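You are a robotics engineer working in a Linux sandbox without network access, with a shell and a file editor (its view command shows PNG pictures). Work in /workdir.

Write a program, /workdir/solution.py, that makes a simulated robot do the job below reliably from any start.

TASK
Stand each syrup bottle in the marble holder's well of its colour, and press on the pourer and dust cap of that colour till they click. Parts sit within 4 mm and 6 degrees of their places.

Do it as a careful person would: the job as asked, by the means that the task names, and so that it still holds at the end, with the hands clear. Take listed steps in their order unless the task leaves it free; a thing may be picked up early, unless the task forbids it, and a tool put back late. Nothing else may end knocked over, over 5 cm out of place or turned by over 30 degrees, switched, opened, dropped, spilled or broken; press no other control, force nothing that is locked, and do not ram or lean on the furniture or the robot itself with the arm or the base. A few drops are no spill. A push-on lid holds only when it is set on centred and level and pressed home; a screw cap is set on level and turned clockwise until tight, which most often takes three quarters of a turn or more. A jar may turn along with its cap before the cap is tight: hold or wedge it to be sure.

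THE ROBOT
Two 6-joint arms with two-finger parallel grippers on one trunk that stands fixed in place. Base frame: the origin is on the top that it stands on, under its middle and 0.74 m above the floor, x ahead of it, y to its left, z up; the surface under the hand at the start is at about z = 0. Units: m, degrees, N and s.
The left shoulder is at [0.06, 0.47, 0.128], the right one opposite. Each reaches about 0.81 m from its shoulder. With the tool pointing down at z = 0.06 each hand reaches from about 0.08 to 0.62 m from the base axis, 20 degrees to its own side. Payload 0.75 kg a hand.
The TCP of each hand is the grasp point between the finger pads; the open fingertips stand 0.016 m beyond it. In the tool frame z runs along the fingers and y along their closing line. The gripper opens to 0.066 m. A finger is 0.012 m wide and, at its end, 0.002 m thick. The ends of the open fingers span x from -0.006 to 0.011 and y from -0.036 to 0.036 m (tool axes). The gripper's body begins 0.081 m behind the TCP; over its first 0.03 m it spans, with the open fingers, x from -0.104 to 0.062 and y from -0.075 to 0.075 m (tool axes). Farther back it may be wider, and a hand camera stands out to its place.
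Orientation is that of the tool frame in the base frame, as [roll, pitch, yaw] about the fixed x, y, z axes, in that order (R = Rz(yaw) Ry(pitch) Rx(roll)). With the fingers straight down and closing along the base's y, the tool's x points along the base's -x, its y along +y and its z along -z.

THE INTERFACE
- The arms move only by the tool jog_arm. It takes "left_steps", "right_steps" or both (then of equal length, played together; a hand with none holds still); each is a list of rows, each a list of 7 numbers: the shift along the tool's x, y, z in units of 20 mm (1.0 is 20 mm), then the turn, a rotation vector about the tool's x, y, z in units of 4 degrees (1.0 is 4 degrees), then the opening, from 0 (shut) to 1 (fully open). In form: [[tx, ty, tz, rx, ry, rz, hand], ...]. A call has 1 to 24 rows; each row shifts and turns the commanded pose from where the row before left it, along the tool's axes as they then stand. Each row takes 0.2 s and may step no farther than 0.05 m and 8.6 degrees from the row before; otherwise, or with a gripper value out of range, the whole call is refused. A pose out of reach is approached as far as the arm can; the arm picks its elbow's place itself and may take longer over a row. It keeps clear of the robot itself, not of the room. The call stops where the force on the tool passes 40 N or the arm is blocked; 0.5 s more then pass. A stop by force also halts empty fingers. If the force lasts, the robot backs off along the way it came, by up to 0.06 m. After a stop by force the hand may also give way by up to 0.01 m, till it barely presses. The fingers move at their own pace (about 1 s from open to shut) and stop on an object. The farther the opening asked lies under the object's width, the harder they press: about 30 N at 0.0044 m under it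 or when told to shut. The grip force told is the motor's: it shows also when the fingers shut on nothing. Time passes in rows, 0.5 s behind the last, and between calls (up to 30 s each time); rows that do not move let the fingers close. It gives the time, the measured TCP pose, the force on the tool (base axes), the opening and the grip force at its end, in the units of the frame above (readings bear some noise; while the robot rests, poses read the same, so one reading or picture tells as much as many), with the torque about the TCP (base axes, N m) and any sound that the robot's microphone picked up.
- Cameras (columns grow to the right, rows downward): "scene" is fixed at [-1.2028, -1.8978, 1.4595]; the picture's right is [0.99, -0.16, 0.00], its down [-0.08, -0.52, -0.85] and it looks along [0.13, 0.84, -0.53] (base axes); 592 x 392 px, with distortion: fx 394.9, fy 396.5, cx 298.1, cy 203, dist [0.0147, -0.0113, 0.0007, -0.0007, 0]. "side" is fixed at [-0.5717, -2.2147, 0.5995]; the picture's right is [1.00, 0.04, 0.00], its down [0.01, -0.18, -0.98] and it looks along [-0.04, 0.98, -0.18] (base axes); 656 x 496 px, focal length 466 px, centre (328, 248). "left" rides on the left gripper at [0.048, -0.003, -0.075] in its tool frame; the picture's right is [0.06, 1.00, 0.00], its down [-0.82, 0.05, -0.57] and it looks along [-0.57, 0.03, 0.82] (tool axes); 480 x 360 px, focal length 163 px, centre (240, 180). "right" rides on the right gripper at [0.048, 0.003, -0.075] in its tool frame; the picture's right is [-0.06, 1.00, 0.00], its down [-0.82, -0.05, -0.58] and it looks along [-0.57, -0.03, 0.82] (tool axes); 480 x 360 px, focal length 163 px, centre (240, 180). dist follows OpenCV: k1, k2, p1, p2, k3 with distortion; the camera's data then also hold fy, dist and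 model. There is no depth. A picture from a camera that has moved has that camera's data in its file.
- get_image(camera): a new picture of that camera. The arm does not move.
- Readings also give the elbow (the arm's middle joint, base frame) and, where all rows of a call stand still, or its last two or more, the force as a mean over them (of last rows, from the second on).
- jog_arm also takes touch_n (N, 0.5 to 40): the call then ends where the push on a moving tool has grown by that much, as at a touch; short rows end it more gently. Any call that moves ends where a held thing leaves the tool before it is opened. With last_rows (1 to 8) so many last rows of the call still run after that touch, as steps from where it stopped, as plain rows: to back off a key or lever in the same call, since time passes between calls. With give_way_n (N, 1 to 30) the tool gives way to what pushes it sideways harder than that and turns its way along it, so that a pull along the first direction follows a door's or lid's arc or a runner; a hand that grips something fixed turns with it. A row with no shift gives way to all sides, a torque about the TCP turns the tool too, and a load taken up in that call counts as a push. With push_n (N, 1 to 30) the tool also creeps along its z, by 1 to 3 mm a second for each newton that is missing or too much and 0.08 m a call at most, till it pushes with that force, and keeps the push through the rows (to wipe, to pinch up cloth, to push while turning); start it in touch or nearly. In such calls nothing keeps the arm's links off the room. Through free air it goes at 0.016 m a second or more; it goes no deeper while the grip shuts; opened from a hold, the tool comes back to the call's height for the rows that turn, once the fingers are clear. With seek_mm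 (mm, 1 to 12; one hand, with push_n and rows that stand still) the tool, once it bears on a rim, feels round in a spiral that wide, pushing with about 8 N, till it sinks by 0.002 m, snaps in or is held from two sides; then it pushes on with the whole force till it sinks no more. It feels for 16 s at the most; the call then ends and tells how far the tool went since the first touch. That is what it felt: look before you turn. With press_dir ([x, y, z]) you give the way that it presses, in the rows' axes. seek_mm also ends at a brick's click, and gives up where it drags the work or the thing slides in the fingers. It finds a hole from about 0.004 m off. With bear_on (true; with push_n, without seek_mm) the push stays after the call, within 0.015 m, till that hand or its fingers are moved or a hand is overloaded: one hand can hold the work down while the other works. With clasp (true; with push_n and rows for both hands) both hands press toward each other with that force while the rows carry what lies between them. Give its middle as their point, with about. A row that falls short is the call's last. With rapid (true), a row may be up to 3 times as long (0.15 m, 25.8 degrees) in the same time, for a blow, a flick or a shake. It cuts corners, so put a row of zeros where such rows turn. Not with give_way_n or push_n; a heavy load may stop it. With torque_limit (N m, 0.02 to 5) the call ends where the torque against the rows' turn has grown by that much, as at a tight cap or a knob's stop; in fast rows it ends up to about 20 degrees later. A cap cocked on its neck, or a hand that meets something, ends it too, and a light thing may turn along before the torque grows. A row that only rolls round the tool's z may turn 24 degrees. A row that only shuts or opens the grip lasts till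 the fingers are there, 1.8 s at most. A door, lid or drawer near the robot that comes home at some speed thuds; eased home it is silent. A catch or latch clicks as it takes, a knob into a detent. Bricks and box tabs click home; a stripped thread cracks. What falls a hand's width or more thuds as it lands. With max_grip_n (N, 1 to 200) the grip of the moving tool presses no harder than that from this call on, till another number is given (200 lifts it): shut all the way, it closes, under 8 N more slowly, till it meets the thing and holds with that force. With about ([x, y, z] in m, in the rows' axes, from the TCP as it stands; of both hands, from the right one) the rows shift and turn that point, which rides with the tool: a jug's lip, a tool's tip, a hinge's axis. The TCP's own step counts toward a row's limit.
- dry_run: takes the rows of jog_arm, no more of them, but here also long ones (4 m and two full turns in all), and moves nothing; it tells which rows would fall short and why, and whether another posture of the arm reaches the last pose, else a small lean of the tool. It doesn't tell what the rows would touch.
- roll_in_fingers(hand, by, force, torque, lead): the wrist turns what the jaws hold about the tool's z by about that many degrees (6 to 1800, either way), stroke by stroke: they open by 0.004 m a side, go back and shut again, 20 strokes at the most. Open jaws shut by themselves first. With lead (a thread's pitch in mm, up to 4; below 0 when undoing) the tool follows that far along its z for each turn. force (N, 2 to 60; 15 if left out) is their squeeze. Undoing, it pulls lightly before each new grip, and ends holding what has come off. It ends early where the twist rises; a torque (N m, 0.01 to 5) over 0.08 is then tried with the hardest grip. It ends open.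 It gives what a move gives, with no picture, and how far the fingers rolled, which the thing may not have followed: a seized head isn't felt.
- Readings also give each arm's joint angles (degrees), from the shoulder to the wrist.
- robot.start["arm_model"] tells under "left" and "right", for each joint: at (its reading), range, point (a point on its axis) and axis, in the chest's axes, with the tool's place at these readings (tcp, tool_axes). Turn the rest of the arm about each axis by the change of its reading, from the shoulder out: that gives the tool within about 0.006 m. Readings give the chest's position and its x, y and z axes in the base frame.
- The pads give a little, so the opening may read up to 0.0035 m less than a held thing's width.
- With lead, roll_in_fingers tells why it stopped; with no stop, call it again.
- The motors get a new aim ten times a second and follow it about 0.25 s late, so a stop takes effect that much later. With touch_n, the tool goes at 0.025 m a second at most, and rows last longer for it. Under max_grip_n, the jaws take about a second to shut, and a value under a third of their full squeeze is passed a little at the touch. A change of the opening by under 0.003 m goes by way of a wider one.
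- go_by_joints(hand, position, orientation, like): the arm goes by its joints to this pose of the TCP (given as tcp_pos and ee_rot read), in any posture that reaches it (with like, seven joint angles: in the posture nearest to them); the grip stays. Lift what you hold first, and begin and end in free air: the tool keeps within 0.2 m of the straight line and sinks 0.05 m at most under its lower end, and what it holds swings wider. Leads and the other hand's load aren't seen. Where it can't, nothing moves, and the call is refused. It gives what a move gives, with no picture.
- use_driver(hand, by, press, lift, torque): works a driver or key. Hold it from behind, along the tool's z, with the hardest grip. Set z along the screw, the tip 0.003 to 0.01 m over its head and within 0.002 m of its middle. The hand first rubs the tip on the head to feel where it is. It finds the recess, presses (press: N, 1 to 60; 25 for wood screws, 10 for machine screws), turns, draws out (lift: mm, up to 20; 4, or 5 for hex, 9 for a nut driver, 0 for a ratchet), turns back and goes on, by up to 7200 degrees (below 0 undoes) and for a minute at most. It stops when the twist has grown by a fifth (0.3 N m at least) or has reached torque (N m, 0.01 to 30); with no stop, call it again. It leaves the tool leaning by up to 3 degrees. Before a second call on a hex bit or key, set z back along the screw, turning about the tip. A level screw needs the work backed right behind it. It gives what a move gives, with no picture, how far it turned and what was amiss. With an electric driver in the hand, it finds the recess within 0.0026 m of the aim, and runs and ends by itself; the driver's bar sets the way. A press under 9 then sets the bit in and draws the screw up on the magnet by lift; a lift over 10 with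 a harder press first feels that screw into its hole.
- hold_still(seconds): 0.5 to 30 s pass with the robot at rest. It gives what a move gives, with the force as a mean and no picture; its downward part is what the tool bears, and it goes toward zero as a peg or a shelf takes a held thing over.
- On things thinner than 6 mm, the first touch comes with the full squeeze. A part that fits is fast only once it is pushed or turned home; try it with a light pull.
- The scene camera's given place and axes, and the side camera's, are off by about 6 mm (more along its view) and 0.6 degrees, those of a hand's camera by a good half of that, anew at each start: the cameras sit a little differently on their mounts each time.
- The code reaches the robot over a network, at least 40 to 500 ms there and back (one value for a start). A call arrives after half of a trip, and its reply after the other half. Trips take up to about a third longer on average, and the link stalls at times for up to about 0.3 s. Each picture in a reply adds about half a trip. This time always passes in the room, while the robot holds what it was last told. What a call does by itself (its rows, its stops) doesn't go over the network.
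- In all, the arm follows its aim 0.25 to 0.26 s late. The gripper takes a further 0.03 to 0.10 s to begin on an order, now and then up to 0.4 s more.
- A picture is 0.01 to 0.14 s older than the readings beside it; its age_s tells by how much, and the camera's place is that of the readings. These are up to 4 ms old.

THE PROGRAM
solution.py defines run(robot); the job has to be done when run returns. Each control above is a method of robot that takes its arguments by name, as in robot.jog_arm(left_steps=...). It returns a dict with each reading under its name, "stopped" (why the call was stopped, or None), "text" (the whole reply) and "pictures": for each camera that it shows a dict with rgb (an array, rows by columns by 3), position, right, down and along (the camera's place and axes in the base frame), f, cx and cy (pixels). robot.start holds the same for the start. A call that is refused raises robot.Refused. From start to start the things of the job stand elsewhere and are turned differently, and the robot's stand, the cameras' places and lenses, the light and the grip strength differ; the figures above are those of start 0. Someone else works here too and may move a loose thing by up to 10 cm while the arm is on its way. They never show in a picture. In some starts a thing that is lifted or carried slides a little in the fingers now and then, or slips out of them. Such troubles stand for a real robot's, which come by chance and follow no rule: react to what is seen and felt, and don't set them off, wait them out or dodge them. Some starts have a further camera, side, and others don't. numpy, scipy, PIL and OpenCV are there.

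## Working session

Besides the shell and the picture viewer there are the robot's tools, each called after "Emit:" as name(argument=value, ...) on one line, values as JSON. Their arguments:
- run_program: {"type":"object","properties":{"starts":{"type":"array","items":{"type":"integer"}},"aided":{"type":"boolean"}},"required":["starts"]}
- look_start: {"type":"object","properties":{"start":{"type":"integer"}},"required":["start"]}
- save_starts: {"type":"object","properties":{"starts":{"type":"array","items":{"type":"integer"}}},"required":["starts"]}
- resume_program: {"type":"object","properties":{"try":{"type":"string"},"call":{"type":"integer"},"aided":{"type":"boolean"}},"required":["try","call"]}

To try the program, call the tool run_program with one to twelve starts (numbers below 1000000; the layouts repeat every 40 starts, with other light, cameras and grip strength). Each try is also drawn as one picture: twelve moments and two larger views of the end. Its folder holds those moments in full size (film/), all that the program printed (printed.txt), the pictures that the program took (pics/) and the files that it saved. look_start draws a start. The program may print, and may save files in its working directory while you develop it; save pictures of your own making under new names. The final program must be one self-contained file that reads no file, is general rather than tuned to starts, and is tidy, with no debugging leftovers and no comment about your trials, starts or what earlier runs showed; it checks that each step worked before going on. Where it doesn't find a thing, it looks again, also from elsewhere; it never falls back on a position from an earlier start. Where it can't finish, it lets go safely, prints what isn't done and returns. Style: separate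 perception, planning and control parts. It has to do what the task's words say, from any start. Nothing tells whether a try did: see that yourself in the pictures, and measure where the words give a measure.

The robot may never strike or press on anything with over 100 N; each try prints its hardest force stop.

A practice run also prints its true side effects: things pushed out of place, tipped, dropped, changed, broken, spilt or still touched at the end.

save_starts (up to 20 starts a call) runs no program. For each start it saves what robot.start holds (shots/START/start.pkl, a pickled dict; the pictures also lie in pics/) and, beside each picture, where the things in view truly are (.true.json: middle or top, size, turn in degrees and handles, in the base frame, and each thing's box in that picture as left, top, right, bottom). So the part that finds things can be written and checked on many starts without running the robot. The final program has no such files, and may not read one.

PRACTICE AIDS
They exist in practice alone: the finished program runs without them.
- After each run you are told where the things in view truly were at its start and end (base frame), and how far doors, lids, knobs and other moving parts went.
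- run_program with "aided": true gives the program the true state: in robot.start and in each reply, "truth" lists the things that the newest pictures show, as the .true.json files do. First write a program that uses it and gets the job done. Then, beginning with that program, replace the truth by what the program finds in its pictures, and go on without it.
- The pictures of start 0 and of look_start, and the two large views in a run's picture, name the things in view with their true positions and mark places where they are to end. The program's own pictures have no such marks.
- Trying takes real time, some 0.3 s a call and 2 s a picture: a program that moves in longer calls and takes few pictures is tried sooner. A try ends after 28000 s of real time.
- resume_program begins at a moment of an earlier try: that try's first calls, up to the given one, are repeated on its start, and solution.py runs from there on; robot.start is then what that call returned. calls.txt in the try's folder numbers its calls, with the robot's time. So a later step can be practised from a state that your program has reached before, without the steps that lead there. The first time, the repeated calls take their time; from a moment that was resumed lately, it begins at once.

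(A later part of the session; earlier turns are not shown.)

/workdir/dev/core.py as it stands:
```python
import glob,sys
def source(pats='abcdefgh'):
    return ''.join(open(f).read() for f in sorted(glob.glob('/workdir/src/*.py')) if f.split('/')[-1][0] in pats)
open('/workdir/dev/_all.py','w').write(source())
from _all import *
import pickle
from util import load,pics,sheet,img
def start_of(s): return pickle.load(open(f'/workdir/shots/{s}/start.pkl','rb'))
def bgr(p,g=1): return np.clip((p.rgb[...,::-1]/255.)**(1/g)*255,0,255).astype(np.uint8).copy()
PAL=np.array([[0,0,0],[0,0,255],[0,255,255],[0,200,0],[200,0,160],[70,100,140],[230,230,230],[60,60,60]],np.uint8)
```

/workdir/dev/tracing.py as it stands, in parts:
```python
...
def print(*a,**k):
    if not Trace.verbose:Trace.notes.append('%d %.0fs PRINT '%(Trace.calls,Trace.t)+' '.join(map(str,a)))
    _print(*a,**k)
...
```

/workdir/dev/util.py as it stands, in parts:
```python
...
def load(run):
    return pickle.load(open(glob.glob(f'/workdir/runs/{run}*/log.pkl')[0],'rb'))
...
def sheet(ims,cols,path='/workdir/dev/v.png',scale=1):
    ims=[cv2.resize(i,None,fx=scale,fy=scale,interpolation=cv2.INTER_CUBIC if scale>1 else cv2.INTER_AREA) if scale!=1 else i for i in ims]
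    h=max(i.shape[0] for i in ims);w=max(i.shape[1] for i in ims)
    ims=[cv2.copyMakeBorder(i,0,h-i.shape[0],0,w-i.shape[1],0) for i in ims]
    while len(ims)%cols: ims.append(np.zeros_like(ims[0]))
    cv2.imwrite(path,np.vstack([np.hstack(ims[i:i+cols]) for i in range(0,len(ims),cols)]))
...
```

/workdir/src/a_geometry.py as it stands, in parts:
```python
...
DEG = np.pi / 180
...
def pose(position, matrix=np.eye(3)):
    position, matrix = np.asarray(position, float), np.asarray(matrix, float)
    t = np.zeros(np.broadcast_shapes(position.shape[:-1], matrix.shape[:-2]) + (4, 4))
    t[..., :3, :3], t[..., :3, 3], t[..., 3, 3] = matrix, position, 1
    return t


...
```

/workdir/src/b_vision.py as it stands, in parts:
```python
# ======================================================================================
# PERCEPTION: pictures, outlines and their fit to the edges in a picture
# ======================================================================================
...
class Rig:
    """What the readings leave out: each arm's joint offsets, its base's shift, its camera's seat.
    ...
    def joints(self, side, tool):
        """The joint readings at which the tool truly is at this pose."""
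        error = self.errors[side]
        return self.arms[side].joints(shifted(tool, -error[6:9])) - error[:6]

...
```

```bash
cd /workdir; cat runs/013_start0/notes.txt; echo; cat runs/013_start5/notes.txt | cut -c1-170
```

```text
63 123s bearings 21 off (7.1,-2.4,0.0) rb:e(2,0,-3) rp:e(-3,1,1) rd:e(-2,-0,-1) yb:e(-1,-1,0) yp:e(-3,-0,-1) yd:e(-3,-1,3) gb:e(2,0,-3) gp:e(-1,2,1) gd:e(-2,-1,1) pb:e(1,-0,-5) pp:e(-0,1,3) pd:e(-2,-0,1)
63 123s == take red bottle left at (437,231,122) slope 10
67 151s  recognise red bottle q0.81/78 e(1,-2,-2)
69 156s  settled in 2 (-0.3,-0.0,-0.5)
70 156s  measure red bottle 2 q0.84/158 d(-0.7,0.9,2.5) e(0,-1,1)
74 163s  lowered in 4 (1.0,0.9,-0.1) 
76 164s  gripped hold(2.7,0.0,7.8) ax(-9.7,-0.1) -> hold(2.8,-0.1,7.6) ax(-9.7,0.2) w 23.8 e(1,-0,1)
78 166s  held hold(2.9,-0.2,7.5) ax(-9.1,0.1) q0.77/65 w 23.5 e(1,-1,1)
81 172s carried final (321,139,137) slope 9 q (-51,9,97,1,69,-4)
82 172s  held hold(2.9,-0.2,7.5) ax(-8.7,0.0) q0.80/65 w 23.5 e(-1,0,-0)
82 172s  holder 1 q1.00/249 d(-0.5,0.4,-0.3) (-0.0,0.2,-0.0)
84 177s  settled in 2 (0.3,-0.0,-0.2)
85 177s  held hold(3.0,-0.2,7.4) ax(-8.5,-0.0) q0.86/65 w 23.5 e(0,0,-0)
85 177s  holder 2 q1.00/458 d(-0.2,0.6,-0.2) (0.0,0.2,0.0)
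85 177s  over TRUE(1,0,40) tilt 1
92 188s  lowered in 7 (1.1,0.6,0.4) TRUE(2,1,0) tilt 1
93 189s  bear 4 (1.0,0.6,0.4) TRUE(2,1,0) tilt 1
96 193s  released TRUE(1,1,0) tilt 0
97 193s  recognise red bottle q0.92/78 e(-2,0,1)
97 193s == take yellow bottle left at (420,141,125) slope 10
100 197s  recognise yellow bottle q0.95/78 e(-0,-1,1)
103 205s  settled in 3 (-0.5,-0.3,0.1)
104 205s  measure yellow bottle 2 q0.87/158 d(0.2,-0.0,-0.8) e(-0,-1,0)
108 211s  lowered in 4 (-0.3,0.5,0.5) 
110 212s  gripped hold(1.0,0.0,6.0) ax(-9.4,0.2) -> hold(0.5,-0.3,5.8) ax(-9.4,-0.2) w 24.6 e(1,-1,0)
112 214s PRINT Trying again: the yellow bottle has left the fingers.
113 216s STOPPED stopped in row 1 (left hand): the held thing left the tool; the commanded pose is now the measured one
113 216s PRINT Giving up: the left arm was stopped: stopped in row 1 (left hand): the held thing left the tool; the commanded pose is now the measured one.
115 220s PRINT Not done: red pourer, red dust cap, yellow bottle, yellow pourer, yellow dust cap, green bottle, green pourer, green dust cap, purple bottle, purple pourer, purple dust cap.

62 117s bearings 21 off (5.7,-0.8,0.0) rb:e(1,0,-2) rp:e(-0,-1,3) rd:e(-1,-0,0) yb:e(1,-2,-2) yp:e(-1,-1,-0) yd:e(0,-0,-2) gb:e(3,1,-3) gp:e(-0,-1,0) gd:e(-0,-1,0) pb:e(0
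62 117s == take red bottle left at (354,297,123) slope 10
66 146s  recognise red bottle q0.83/78 e(1,-0,-2)
68 151s  settled in 2 (0.3,-0.1,-0.4)
69 151s  measure red bottle 2 q0.85/158 d(-0.5,0.1,1.0) e(1,-0,-1)
74 158s  lowered in 5 (0.9,-0.2,-0.3) 
76 159s  gripped hold(4.0,-0.0,8.3) ax(-10.3,-0.1) -> hold(3.9,-0.4,8.2) ax(-10.2,0.5) w 23.9 e(1,-1,-1)
78 161s  held hold(4.0,-0.4,8.1) ax(-10.3,0.3) q0.77/65 w 23.9 e(1,-1,-1)
79 164s carried final (259,147,138) slope 10 q (-58,-0,109,-1,64,4)
80 164s  held hold(4.0,-0.5,8.0) ax(-9.8,0.3) q0.76/62 w 23.9 e(0,0,-1)
80 164s  holder 1 q0.95/132 d(-0.2,0.1,0.5) (-0.1,-0.0,-0.0)
85 176s  settled in 5 (0.0,0.1,0.5)
86 176s  held hold(4.0,-0.3,7.9) ax(-9.7,0.3) q0.83/64 w 23.9 e(1,-1,-1)
86 176s  holder 2 q0.97/257 d(-0.2,0.2,0.2) (-0.2,0.1,-0.0)
86 176s  over TRUE(-0,1,41) tilt 0
96 190s  lowered in 10 (0.8,0.4,2.0) TRUE(1,1,2) tilt 0
97 191s  bear 4 (-0.0,1.4,-0.1) TRUE(-0,2,0) tilt 0
100 195s  released TRUE(-0,2,0) tilt 0
101 195s  recognise red bottle q0.88/78 e(-0,0,1)
101 195s == take green bottle left at (286,468,122) slope 10
104 200s  recognise green bottle q0.86/78 e(2,-0,-2)
108 210s  settled in 4 (-0.2,-0.0,1.1)
109 210s  measure green bottle 2 q0.89/158 d(-1.3,-0.3,3.3) e(1,-1,1)
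115 218s  lowered in 6 (-0.7,1.5,-0.6) 
117 219s  gripped hold(1.5,-0.0,7.7) ax(-9.7,0.2) -> hold(1.9,-0.4,7.7) ax(-9.3,0.6) w 23.5 e(1,0,1)
119 221s  held hold(1.9,-0.4,7.7) ax(-9.2,0.5) q0.89/65 w 23.5 e(1,-0,1)
121 228s carried final (290,-0,137) slope 9 q (-64,28,68,0,77,-2)
122 228s  held hold(1.9,-0.5,7.8) ax(-9.1,0.4) q0.77/65 w 23.5 e(-1,1,1)
122 228s  holder 1 q0.98/138 d(-0.1,-0.1,-0.3) (-0.0,-0.1,-0.0)
127 241s  settled in 5 (-0.6,-0.7,0.3)
128 241s  held hold(1.9,-0.4,7.9) ax(-9.2,0.3) q0.78/65 w 23.5 e(-1,1,1)
128 241s  holder 2 q0.97/258 d(-0.2,-0.1,-0.9) (-0.1,-0.1,-0.0)
133 254s  settled in 5 (3.1,1.0,0.8)
134 254s  held hold(1.8,-0.4,7.9) ax(-9.2,0.2) q0.78/65 w 23.5 e(-0,0,2)
134 254s  holder 2 q0.97/262 d(-0.3,-0.2,-0.5) (-0.1,-0.0,-0.0)
139 267s  settled in 5 (0.4,-0.1,0.0)
140 267s  held hold(1.8,-0.4,7.9) ax(-9.2,0.2) q0.82/65 w 23.5 e(-1,0,1)
140 267s  holder 2 q0.98/259 d(-0.1,-0.1,-0.6) (-0.0,-0.2,-0.0)
140 267s  over TRUE(1,-0,39) tilt 1
145 274s  lowered in 5 (0.8,0.6,1.5) TRUE(1,-0,0) tilt 1
146 276s  bear 4 (0.1,0.9,1.7) TRUE(0,1,0) tilt 0
149 280s  released TRUE(0,1,0) tilt 0
150 280s  recognise green bottle q0.90/78 e(-1,0,1)
150 280s == take yellow bottle left at (579,362,123) slope 10
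153 285s  recognise yellow bottle q0.88/78 e(1,-2,-0)
154 288s  settled in 1 (0.1,0.4,0.6)
155 288s  measure yellow bottle 2 q0.82/158 d(0.2,0.1,-0.7) e(2,-2,-1)
158 293s  lowered in 3 (-0.3,0.8,0.4) 
160 294s  gripped hold(1.1,-0.0,7.0) ax(-9.8,-0.0) -> hold(1.4,-0.4,6.9) ax(-9.5,0.3) w 24.4 e(2,-2,-1)
162 296s  held hold(1.4,-0.5,7.0) ax(-9.3,0.2) q0.87/67 w 24.4 e(2,-2,-1)
165 304s carried final (274,75,136) slope 9 q (-61,13,91,-1,69,1)
166 304s  held hold(1.5,-0.4,6.9) ax(-9.5,0.1) q0.85/67 w 24.4 e(0,-0,0)
166 304s  holder 1 q0.99/134 d(-0.4,0.3,-0.2) (-0.1,0.1,0.0)
167 307s  settled in 1 (-0.3,-0.1,-0.9)
168 307s  held hold(1.5,-0.4,6.8) ax(-9.4,0.0) q0.88/67 w 24.4 e(-0,0,0)
168 307s  holder 2 q0.99/238 d(-0.4,0.2,-0.2) (-0.2,0.2,0.0)
168 307s  over TRUE(0,1,39) tilt 0
175 317s  lowered in 7 (0.0,0.1,0.2) TRUE(0,1,0) tilt 0
176 318s  bear 4 (-0.0,-0.0,0.2) TRUE(0,1,0) tilt 0
179 322s  released TRUE(1,-0,0) tilt 0
180 322s  recognise yellow bottle q0.81/78 e(-1,1,-0)
180 322s == take purple bottle left at (191,338,125) slope 26
183 328s  recognise purple bottle q0.88/84 e(0,-0,1)
185 333s  settled in 2 (0.2,-0.6,-0.9)
186 333s  measure purple bottle 2 q0.89/174 d(1.0,0.3,-1.7) e(1,0,-1)
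187 336s  settled in 1 (-0.1,-0.7,0.4)
188 336s  measure purple bottle 2 q0.87/174 d(-0.1,0.0,0.2) e(1,0,-0)
194 344s  lowered in 6 (0.6,0.0,-0.5) 
196 345s  gripped hold(3.6,0.0,8.3) ax(-26.4,-0.2) -> hold(4.3,-0.3,7.5) ax(-26.9,-0.4) w 23.5 e(0,-1,-0)
198 347s  held hold(4.4,-0.4,7.5) ax(-26.8,-0.5) q0.65/86 w 23.5 e(0,-0,-0)
201 356s carried final (306,-74,138) slope 27 q (-66,32,65,2,59,-5)
202 356s  held hold(4.6,-0.4,7.5) ax(-27.6,-0.6) q0.78/85 w 23.5 e(-2,2,-0)
202 356s  holder 1 q0.88/43 d(-1.2,-0.4,-0.0) (-0.3,0.3,0.3)
207 369s  settled in 5 (0.7,0.3,-0.5)
208 369s  held hold(4.6,-0.4,7.4) ax(-27.4,-0.7) q0.73/85 w 23.5 e(-2,2,1)
208 369s  holder 2 q0.89/90 d(-1.0,-0.2,-0.3) (-0.4,0.3,0.2)
213 382s  settled in 5 (-0.4,-0.8,0.2)
214 382s  held hold(4.7,-0.5,7.3) ax(-27.4,-0.7) q0.74/85 w 23.5 e(-2,1,1)
214 382s  holder 2 q0.88/91 d(-0.9,-0.3,-0.6) (-0.5,0.2,0.2)
214 382s  over TRUE(2,-2,40) tilt 1
216 386s  lowered in 2 (2.1,-1.1,26.2) TRUE(4,-2,26) tilt 1
217 387s  bear 6.0 (0.1,3.6,9.8) TRUE(2,3,9) tilt 1
218 388s  bear 4 (1.5,1.5,0.4) TRUE(2,2,0) tilt 1
221 393s  released TRUE(1,2,0) tilt 0
222 393s  recognise purple bottle q0.73/82 e(-2,-0,1)
222 393s == take purple pourer right at (220,-239,33) slope 10
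226 403s  recognise purple pourer q0.94/82 e(-1,-0,0)
229 410s  settled in 3 (-0.0,-0.3,0.5)
230 410s  measure purple pourer 2 q0.90/160 d(0.0,0.1,-1.0) e(-1,-0,-0)
237 420s  lowered in 7 (-1.8,0.4,-0.7) 
239 421s  gripped hold(1.3,0.0,7.5) ax(-10.1,-0.1) -> hold(1.3,-0.6,7.6) ax(-9.6,-0.5) w 25.4 e(-1,-0,-0)
241 423s  held hold(1.0,-0.8,8.6) ax(-5.2,-0.8) q0.80/50 w 25.4 e(-1,-1,-1)
242 428s carried final (304,-73,155) slope 5 q (58,18,80,1,78,1)
243 428s  held hold(0.7,-0.9,9.4) ax(3.1,-0.8) q0.79/42 w 25.4 e(-0,-2,-2)
243 428s  measure purple bottle 1 q0.82/76 d(-0.4,1.6,0.2) e(-1,-1,-0)
248 441s  settled in 5 (0.1,0.4,-0.6)
249 441s  held hold(0.7,-1.1,9.5) ax(3.1,-1.0) q0.76/42 w 25.4 e(-0,-2,-1)
249 441s  measure purple bottle 2 q0.76/111 d(-0.4,1.5,0.4) e(-1,-1,-0)
249 441s  over TRUE(-2,2,28) tilt 13
254 448s  lowered in 5 (0.9,1.7,2.4) TRUE(1,4,5) tilt 13
255 450s  bear 6 (0.6,1.0,1.6) TRUE(1,4,4) tilt 13
256 451s heard snap
256 451s  bear 10 (1.6,0.6,-2.6) TRUE(0,0,-1) tilt 1
259 455s  released TRUE(0,0,-1) tilt 0
260 455s  recognise purple pourer None 
260 455s == take red pourer left at (393,50,35) slope 0
265 466s  recognise red pourer q0.96/80 e(1,-1,1)
269 476s  settled in 4 (0.1,-0.3,0.7)
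270 476s  measure red pourer 2 q0.73/161 d(0.4,-0.1,-3.8) e(1,-1,-2)
274 482s  lowered in 4 (0.1,1.7,1.9) 
276 483s  gripped hold(2.2,-0.0,10.0) ax(0.1,-0.2) -> hold(2.9,-0.4,10.0) ax(0.0,-0.1) w 25.2 e(0,-2,-2)
278 485s  held hold(2.9,-0.4,10.1) ax(-0.1,-0.1) q0.75/36 w 25.2 e(1,-2,-2)
279 489s carried final (260,147,156) slope 0 q (-58,5,97,-1,80,4)
280 489s  held hold(2.9,-0.9,10.1) ax(-0.1,-0.6) q0.69/39 w 25.2 e(0,-0,-2)
280 489s  measure red bottle 1 q0.91/74 d(0.4,2.2,-0.0) e(1,-0,-1)
283 497s  settled in 3 (0.4,0.0,-1.0)
284 497s  held hold(3.0,-0.8,10.3) ax(-0.3,-0.6) q0.46/39 w 25.2 e(0,-0,-2)
284 497s  measure red bottle 2 q0.86/110 d(0.2,2.3,0.8) e(0,0,0)
284 497s  over TRUE(1,1,28) tilt 1
289 505s  lowered in 5 (0.3,1.0,-0.7) TRUE(1,2,3) tilt 1
290 506s heard snap
290 506s  bear 6 (1.0,0.5,-3.0) TRUE(0,2,1) tilt 1
293 511s  released TRUE(0,0,-1) tilt 0
294 511s  recognise red pourer None 
294 511s == take yellow pourer right at (447,-235,32) slope 26
299 520s  recognise yellow pourer q0.98/87 e(-0,-0,-1)
301 525s  settled in 2 (0.5,-0.2,-0.2)
302 525s  measure yellow pourer 2 q0.83/188 d(0.3,0.2,-1.0) e(0,0,-2)
305 530s  lowered in 3 (0.0,1.3,-0.5) 
307 531s  gripped hold(2.4,-0.0,8.3) ax(-26.1,-0.0) -> hold(1.4,-0.6,8.8) ax(-25.5,0.3) w 25.4 e(-0,0,-2)
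309 533s  held hold(1.5,-0.6,8.9) ax(-25.1,0.3) q0.69/72 w 25.4 e(0,0,-2)
311 540s carried final (272,73,155) slope 25 q (70,29,66,-3,62,14)
312 540s  held hold(1.5,-0.6,9.0) ax(-24.4,0.4) q0.73/70 w 25.4 e(0,1,-0)
312 540s  measure yellow bottle 1 q1.00/82 d(0.7,-0.5,0.3) e(-0,-0,-0)
315 548s  settled in 3 (0.2,-0.0,1.0)
316 548s  held hold(1.5,-0.7,9.0) ax(-23.9,0.5) q0.63/67 w 25.4 e(0,0,-1)
316 548s  measure yellow bottle 2 q0.86/147 d(0.4,-0.6,0.5) e(-1,-0,0)
316 548s  over TRUE(-2,-1,30) tilt 2
320 554s  lowered in 4 (-0.3,2.0,2.9) TRUE(-1,1,4) tilt 3
321 556s heard snap
321 556s  bear 6 (0.3,-0.9,-0.6) TRUE(-1,-1,1) tilt 0
324 561s  released TRUE(0,0,-1) tilt 0
325 561s  recognise yellow pourer q0.91/86 e(-0,0,-1)
325 561s == take green pourer right at (392,-69,33) slope 18
330 570s  recognise green pourer q0.84/81 e(0,-1,-0)
332 575s  settled in 2 (-0.4,0.2,-0.5)
333 575s  measure green pourer 2 q0.85/172 d(-0.6,-0.1,-0.8) e(-0,-1,-1)
336 580s  lowered in 3 (-2.3,-0.8,-2.5) 
338 581s  gripped hold(3.7,0.0,6.0) ax(-18.3,0.7) -> hold(3.5,-0.2,6.1) ax(-17.8,1.3) w 25.4 e(-0,-1,-1)
340 583s  held hold(3.5,-0.4,6.1) ax(-17.8,1.5) q0.71/63 w 25.4 e(-0,-1,-1)
342 590s carried final (290,2,153) slope 18 q (62,22,76,7,66,-9)
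343 590s  held hold(3.6,-0.4,6.4) ax(-17.3,1.4) q0.70/61 w 25.4 e(-0,-1,-0)
343 590s  measure green bottle 1 q0.88/80 d(0.6,-0.1,0.1) e(0,-1,-0)
347 601s  settled in 4 (-0.4,-0.2,-0.3)
348 601s  held hold(3.1,-0.4,7.5) ax(-13.5,1.4) q0.85/60 w 25.4 e(-0,0,-1)
348 601s  measure green bottle 2 q0.79/138 d(0.1,-0.1,0.7) e(-0,-1,0)
352 611s  settled in 4 (-0.2,-0.1,-0.5)
353 611s  held hold(3.0,-0.5,7.5) ax(-13.5,1.4) q0.81/59 w 25.2 e(-1,-0,-2)
353 611s  measure green bottle 2 q0.80/134 d(0.4,-0.0,0.2) e(-0,-1,-0)
353 611s  over TRUE(-1,-1,30) tilt 5
357 618s  lowered in 4 (-0.4,0.9,0.9) TRUE(0,1,3) tilt 4
358 619s heard snap
358 619s  bear 6 (0.1,-0.3,-0.8) TRUE(0,0,1) tilt 3
361 623s  released TRUE(0,0,-1) tilt 0
362 623s  recognise green pourer None 
362 623s == take purple dust cap right at (311,-337,52) slope 10
367 631s  recognise purple dust cap q0.95/64 e(-0,0,-1)
369 636s  settled in 2 (0.2,-0.4,0.0)
370 636s  measure purple dust cap 2 q0.95/134 d(-0.2,-0.1,0.6) e(-0,0,-1)
377 646s  lowered in 7 (-0.3,0.5,-0.0) 
379 648s  gripped hold(2.0,-0.0,8.1) ax(-9.7,-0.0) -> hold(2.5,-0.5,8.1) ax(-9.5,0.2) w 14.7 e(-1,-0,-1)
381 649s  held hold(2.5,-0.5,8.3) ax(-9.4,0.1) q0.69/35 w 14.7 e(-1,-1,-0)
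382 654s carried final (305,-73,188) slope 9 q (59,15,79,-0,79,14)
383 654s  held hold(2.5,-0.2,8.3) ax(-8.6,0.6) q0.88/34 w 14.7 e(-0,-0,1)
383 654s  measure purple pourer 1 q0.89/80 d(0.9,1.8,-0.4) e(1,-0,-0)
387 665s  settled in 4 (-0.1,0.1,-0.5)
388 665s  held hold(2.4,-0.5,8.1) ax(-8.2,0.2) q0.84/32 w 14.7 e(-1,-1,1)
388 665s  measure purple pourer 2 q0.78/161 d(0.9,1.7,-1.1) e(1,-1,-1)
388 665s  over TRUE(1,1,32) tilt 1
393 672s  lowered in 5 (-0.2,1.4,3.0) TRUE(0,1,1) tilt 1
394 673s heard snap
394 673s  bear 6 (-0.1,0.3,1.8) TRUE(1,0,0) tilt 1
397 678s  released TRUE(0,0,0) tilt 0
398 678s  recognise purple dust cap q0.56/66 e(1,0,-2)
398 678s == take green dust cap right at (364,-335,52) slope 18
401 682s  recognise green dust cap q0.97/66 e(-1,-1,-1)
403 688s  settled in 2 (0.3,-0.5,-0.2)
404 688s  measure green dust cap 2 q0.93/140 d(-0.0,0.3,-0.3) e(-1,-0,-1)
409 695s  lowered in 5 (-0.4,1.3,0.1) 
411 696s  gripped hold(3.1,-0.0,8.6) ax(-18.1,-0.1) -> hold(2.5,-0.5,8.8) ax(-18.0,0.3) w 13.9 e(-1,0,-1)
413 698s  held hold(2.5,-0.3,8.7) ax(-18.0,0.1) q0.94/36 w 13.9 e(-1,0,-1)
414 703s carried final (289,0,188) slope 18 q (64,20,72,0,72,7)
415 703s  held hold(2.4,-0.4,8.5) ax(-17.6,0.4) q1.00/36 w 13.9 e(0,-1,1)
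415 703s  measure green pourer 1 q0.84/81 d(0.4,-1.0,-0.4) e(1,0,-0)
418 710s  settled in 3 (-0.2,0.0,0.0)
419 710s  held hold(2.4,-0.4,8.6) ax(-17.6,0.6) q0.89/36 w 13.9 e(-0,-1,1)
419 710s  measure green pourer 2 q0.89/158 d(0.5,-0.6,-2.2) e(1,0,-2)
419 710s  over TRUE(0,1,32) tilt 1
424 718s  lowered in 5 (-0.3,2.6,4.4) TRUE(0,1,0) tilt 1
425 720s heard snap
425 720s  bear 6 (0.3,-0.8,3.1) TRUE(0,0,0) tilt 1
428 724s  released TRUE(0,0,0) tilt 0
429 724s  recognise green dust cap q0.64/70 e(1,1,-2)
429 724s == take yellow dust cap right at (326,-246,50) slope 26
433 730s  recognise yellow dust cap q0.89/72 e(-1,-0,0)
436 737s  settled in 3 (0.3,-0.1,0.0)
437 737s  measure yellow dust cap 2 q0.93/147 d(-0.2,0.3,-1.0) e(-1,-0,-1)
442 744s  lowered in 5 (-1.7,0.6,-0.1) 
444 746s  gripped hold(1.7,-0.0,8.7) ax(-26.1,0.0) -> hold(1.7,-0.3,8.6) ax(-26.1,-0.4) w 14.3 e(-1,0,-0)
446 748s  held hold(1.6,-0.5,8.5) ax(-26.0,-0.8) q0.85/39 w 14.3 e(-0,-0,-0)
448 754s carried final (272,73,187) slope 26 q (68,28,62,3,66,-2)
449 754s  held hold(1.7,-0.4,8.6) ax(-26.1,-0.5) q1.00/39 w 14.3 e(-1,-2,1)
449 754s  measure yellow pourer 1 q0.89/81 d(-0.5,-0.4,-0.4) e(-1,0,-0)
452 761s  settled in 3 (0.4,0.3,-0.5)
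453 761s  held hold(1.7,-0.4,8.6) ax(-26.2,-0.3) q1.00/40 w 14.3 e(-1,-1,1)
453 761s  measure yellow pourer 2 q0.86/169 d(-0.5,-0.6,-0.3) e(-1,-0,-0)
453 761s  over TRUE(-1,1,32) tilt 1
457 768s  lowered in 4 (-0.6,0.8,2.6) TRUE(-1,0,1) tilt 1
458 769s heard snap
458 769s  bear 6 (-0.4,-1.4,1.9) TRUE(0,0,0) tilt 1
461 774s  released TRUE(0,0,0) tilt 0
462 774s  recognise yellow dust cap q0.68/74 e(1,0,-2)
462 774s == take red dust cap right at (292,-281,51) slope 42
466 782s  recognise red dust cap q1.00/77 e(-2,-0,-2)
468 787s  settled in 2 (-0.1,0.5,-0.3)
469 787s  measure red dust cap 2 q0.96/158 d(1.2,-1.2,2.1) e(-0,-2,-0)
470 789s TRUTH moved red dust cap [0.284, -0.278, 0.04] [0.286, -0.341, 0.04] 0
470 789s  settled in 1 (-0.5,0.2,-1.3)
471 789s  measure red dust cap 2 q0.48/160 d(-0.7,0.9,-1.5) e(-3,62,-2)
475 796s  lowered in 4 (-0.8,0.0,-0.8) 
476 797s PRINT Trying again: the fingers did not shut on the red dust cap as they should.
479 802s == take red dust cap right at (292,-282,49) slope 42
482 804s  recognise red dust cap None 
482 804s PRINT Trying again: the red dust cap is not where it was.
517 854s round rd:e(-1,-1,2)
517 854s == take red dust cap right at (292,-346,53) slope 42
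520 863s  recognise red dust cap q1.00/78 e(-1,-2,1)
521 866s  settled in 1 (0.2,0.7,-0.6)
522 866s  measure red dust cap 2 q1.00/161 d(-1.0,1.6,-2.2) e(-2,-1,-1)
524 870s  settled in 2 (0.7,-0.1,-0.3)
525 870s  measure red dust cap 2 q1.00/161 d(-0.4,0.6,-0.7) e(-2,-0,-2)
526 873s  settled in 1 (0.3,0.7,0.7)
527 873s  measure red dust cap 2 q0.99/161 d(0.2,-0.2,0.2) e(-2,-0,-1)
532 880s  lowered in 5 (0.2,1.2,0.2) 
534 882s  gripped hold(3.6,0.0,7.9) ax(-42.4,0.0) -> hold(3.4,-0.4,7.9) ax(-42.7,0.4) w 14.7 e(-1,-0,-1)
536 883s  held hold(3.3,-0.3,7.8) ax(-42.7,0.4) q0.80/50 w 14.7 e(-1,-0,-0)
538 891s carried final (257,146,187) slope 43 q (72,32,61,3,46,2)
539 891s  held hold(3.4,-0.3,7.9) ax(-42.7,0.5) q0.90/50 w 14.7 e(-0,0,1)
539 891s  measure red pourer 1 q0.85/93 d(-0.7,1.7,1.1) e(-1,1,1)
541 896s  settled in 2 (-0.2,-0.0,-0.4)
542 896s  held hold(3.2,-0.5,7.7) ax(-42.4,0.4) q0.90/50 w 14.7 e(-0,-0,1)
542 896s  measure red pourer 2 q0.64/196 d(0.5,3.9,-2.9) e(1,3,-3)
547 907s  settled in 5 (-1.0,0.3,-1.5)
548 907s  held hold(3.2,-0.4,7.7) ax(-42.2,0.3) q0.90/49 w 14.7 e(0,-1,1)
548 907s  measure red pourer 2 q0.59/197 d(0.7,4.2,-3.6) e(1,3,-4)
549 910s  settled in 1 (-0.1,-0.3,0.6)
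550 910s  held hold(3.3,-0.5,7.7) ax(-42.1,0.3) q0.88/50 w 14.7 e(0,-0,1)
550 910s  measure red pourer 2 q0.63/196 d(0.6,4.5,-3.7) e(1,3,-4)
550 910s  over TRUE(-1,2,30) tilt 0
553 915s  lowered in 3 (0.0,2.0,6.2) TRUE(0,1,0) tilt 1
554 917s heard snap
554 917s  bear 6 (0.6,-3.0,4.9) TRUE(0,0,0) tilt 0
557 922s  released TRUE(0,0,0) tilt 0
558 922s  recognise red dust cap q0.72/76 e(0,1,-1)
559 927s PRINT All parts are in their places.
```

View /workdir/runs/013_start5/film.png

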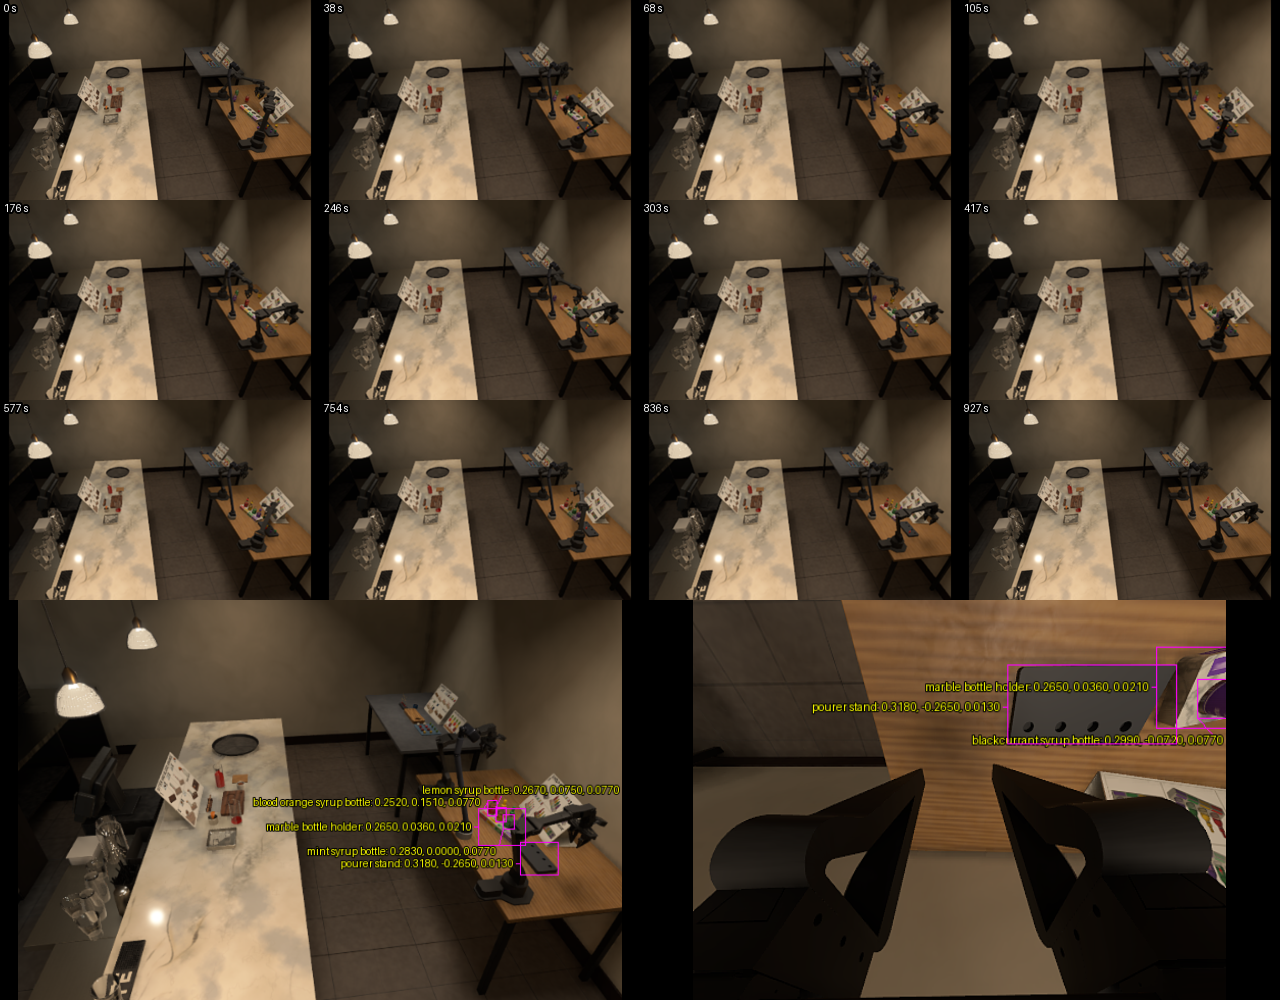

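```bash
cd /workdir/dev && cat > lg.py <<'E'
from core import *
def getlog(run):
    L=pickle.load(open(glob.glob(f'/workdir/runs/{run}/log.pkl')[0],'rb'))
    return L
def rgb_of(v): return cv2.imdecode(np.frombuffer(v['rgb'],np.uint8),1) if isinstance(v['rgb'],bytes) else v['rgb']
def show(L,idx,crop=(20,300,100,380),scale=1.3,cols=4,g=1.3):
    out=[]
    for i in idx:
        v=list(L[i][2]['pictures'].values())[0];a=np.clip((rgb_of(v)[...,::-1]/255.)**(1/g)*255,0,255).astype(np.uint8)[crop[0]:crop[1],crop[2]:crop[3]].copy()
        cv2.putText(a,str(i),(3,14),0,.5,(255,255,255));out.append(a)
    sheet(out,cols,scale=scale)
class Replay:
    class Refused(Exception):pass
    class End(BaseException):pass
    def __init__(s,L,stop=10**9):
        s.L=L;s.i=0;s.stop=stop;s.start=s.get(0)
    def get(s,i):
        d=dict(s.L[i][2])
        if d.get('pictures'):d['pictures']={k:dict(v,rgb=rgb_of(v)) for k,v in d['pictures'].items()}
        return d
    def __getattr__(s,name):
        def call(**kw):
            s.i+=1
            if s.i>=min(len(s.L),s.stop) or s.L[s.i][0]!=name:raise s.End(s.i,name)
            if 'refused' in s.L[s.i][2]:raise s.Refused(s.L[s.i][2]['refused'])
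            return s.get(s.i)
        return call
E
python - <<'E'
from lg import *
L=getlog('013_start0')
for i in range(107,116):
    n,kw,r=L[i];t={x['name']:x for x in r.get('truth',[])}.get('lemon syrup bottle')
    print(i,n,len(kw.get('left_steps',[])),r.get('t'),r.get('left_tcp_pos'),r.get('left_grip_width'),r.get('left_finger_force'),r.get('heard'),r.get('stopped'),t and (t['centre'],t['tilt'],t['yaw']))
print(L[111][2]['text'][:600])
show(L,[104,110,112])
L=getlog('013_start5');rig=Rig(Replay(L).start)
def qof(r,h): return rig.arms[h].joints(pose(r[h+'_tcp_pos'],Rotation.from_euler('xyz',r[h+'_ee_rot'],degrees=True).as_matrix()))
for a,b,h in((81,85,'left'),(123,139,'left'),(203,213,'left'),(543,547,'right')):
    q0=qof(L[b][2],h)
    for i in range(a,b+1):
        if L[i][0]=='jog_arm':print(i,len(L[i][1][h+'_steps']),(qof(L[i][2],h)-q0)/DEG)
E
```

```text
107 jog_arm 5 210.0 [0.4178, 0.1525, 0.1229] 0.0505 0.1 None None ([0.413, 0.145, 0.063], 0, 68.0)
108 jog_arm 3 211.2 [0.4176, 0.153, 0.1202] 0.0505 0.1 None None ([0.413, 0.145, 0.063], 0, 68.0)
109 jog_arm 1 212.5 [0.4171, 0.1538, 0.1166] 0.0246 30.2 None None ([0.413, 0.145, 0.063], 0, 68.0)
110 get_image 0 None None None None None None ([0.413, 0.145, 0.063], 0, 68.0)
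111 jog_arm 6 214.5 [0.419, 0.1535, 0.1453] 0.0 0.1 None None ([0.406, 0.15, 0.063], 0, 61.0)
112 get_image 0 None None None None None None ([0.406, 0.15, 0.063], 0, 61.0)
113 jog_arm 2 215.6 [0.4188, 0.1529, 0.1457] 0.0 23.2 None stopped in row 1 (left hand): the held thing left the tool; the commanded pose is now the measured one ([0.406, 0.15, 0.063], 0, 61.0)
114 go_by_joints 0 216.4 [0.4188, 0.1529, 0.1457] 0.0 23.6 None None ([0.406, 0.15, 0.063], 0, 61.0)
115 jog_arm 13 219.8 [0.3081, 0.4696, 0.3002] 0.0 23.7 None None ([0.406, 0.15, 0.063], 0, 61.0)
t: 214.5
left_tcp_pos: [0.419, 0.1535, 0.1453]
left_ee_rot: [179.3, 5.7, 131.5]
left_wrist_force: [-0.9, -2.5, -2.5]
left_moment: [0.02, 0.02, 0.03]
left_grip_width: 0.0
left_finger_force: 0.1
left_joint angles: [41.4, 20.7, 0.0, 77.6, 0.0, 76.0, -7.1]
left_elbow: [0.1809, 0.3631, 0.3881]
right_tcp_pos: [0.3068, -0.4705, 0.3005]
right_ee_rot: [-179.8, -0.2, 179.6]
right_wrist_force: [-0.4, 0.0, 0.1]
right_moment: [0.02, 0.02, 0.04]
right_grip_width: 0.0661
right_finger_force: 0.0
right_joint angles: [0.1, -19.5, 0.0, 96.1, -0.2, 103.7, 0.4]
right_elbow: [0.016, -0.4699, 0.431]
left joints allo
81 9 [-0.16  0.51 -0.2   0.23 -0.12 -0.13]
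82 9 [ 0.33  0.4   0.17 -0.12  0.14  0.47]
83 9 [ 0.12 -0.2  -0.26 -0.05 -0.03  0.13]
84 9 [-0.13  0.17  0.08 -0.17  0.05 -0.07]
85 9 [0. 0. 0. 0. 0. 0.]
123 9 [-0.21  0.28 -0.48  0.42  0.01 -0.15]
124 10 [ 0.01 -0.41  0.71  0.09 -0.3   0.1 ]
125 10 [-0.15  0.23 -0.28  0.53  0.16 -0.3 ]
126 10 [-0.04  0.02 -0.05  0.31  0.24 -0.16]
127 10 [-0.16 -0.14  0.17  0.08 -0.23  0.23]
129 10 [-0.37 -0.68  0.78  0.17 -0.6  -0.48]
130 9 [ 0.18 -0.09  0.61  0.18 -0.42  0.16]
131 10 [-0.24 -0.37  0.65  0.15 -0.68 -0.35]
132 10 [-0.19 -0.29  0.34  0.24 -0.24 -0.31]
133 10 [ 0.32 -0.24  0.34 -0.02 -0.4   0.22]
135 10 [-0.37  0.22 -0.19  0.12  0.08 -0.18]
136 10 [-0.1  -0.06  0.72  0.01 -0.56 -0.1 ]
137 10 [ 0.27 -0.42  0.4  -0.23 -0.18  0.29]
138 10 [-0.24 -0.33  0.1   0.17 -0.27 -0.45]
139 9 [0. 0. 0. 0. 0. 0.]
203 9 [-0.03 -0.25  0.02  0.13 -0.07 -0.25]
204 9 [-0.04  0.06  0.6   0.29 -0.25 -0.54]
205 10 [-0.15 -0.21  0.14  0.21 -0.41 -0.4 ]
206 10 [ 0.06 -0.31  0.4   0.01 -0.19 -0.22]
207 10 [-0.02 -0.01  0.06  0.46  0.08 -0.67]
209 10 [ 0.16 -0.04  0.15 -0.32 -0.23  0.56]
210 10 [-0.07 -0.    0.25  0.08  0.06 -0.47]
211 10 [ 0.16 -0.1  -0.37 -0.19  0.25  0.06]
212 9 [-0.06 -0.26  0.42  0.37 -0.04 -0.67]
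213 10 [0. 0. 0. 0. 0. 0.]
543 8 [-0.22 -0.02 -0.4   0.03  0.34 -0.18]
544 8 [-0.04 -0.34  0.64 -0.13 -0.5   0.18]
545 8 [-0.1  -0.27 -0.1   0.01 -0.12 -0.18]
546 8 [-0.16  0.28 -0.67  0.24  0.5  -0.24]
547 8 [0. 0. 0. 0. 0. 0.]
```

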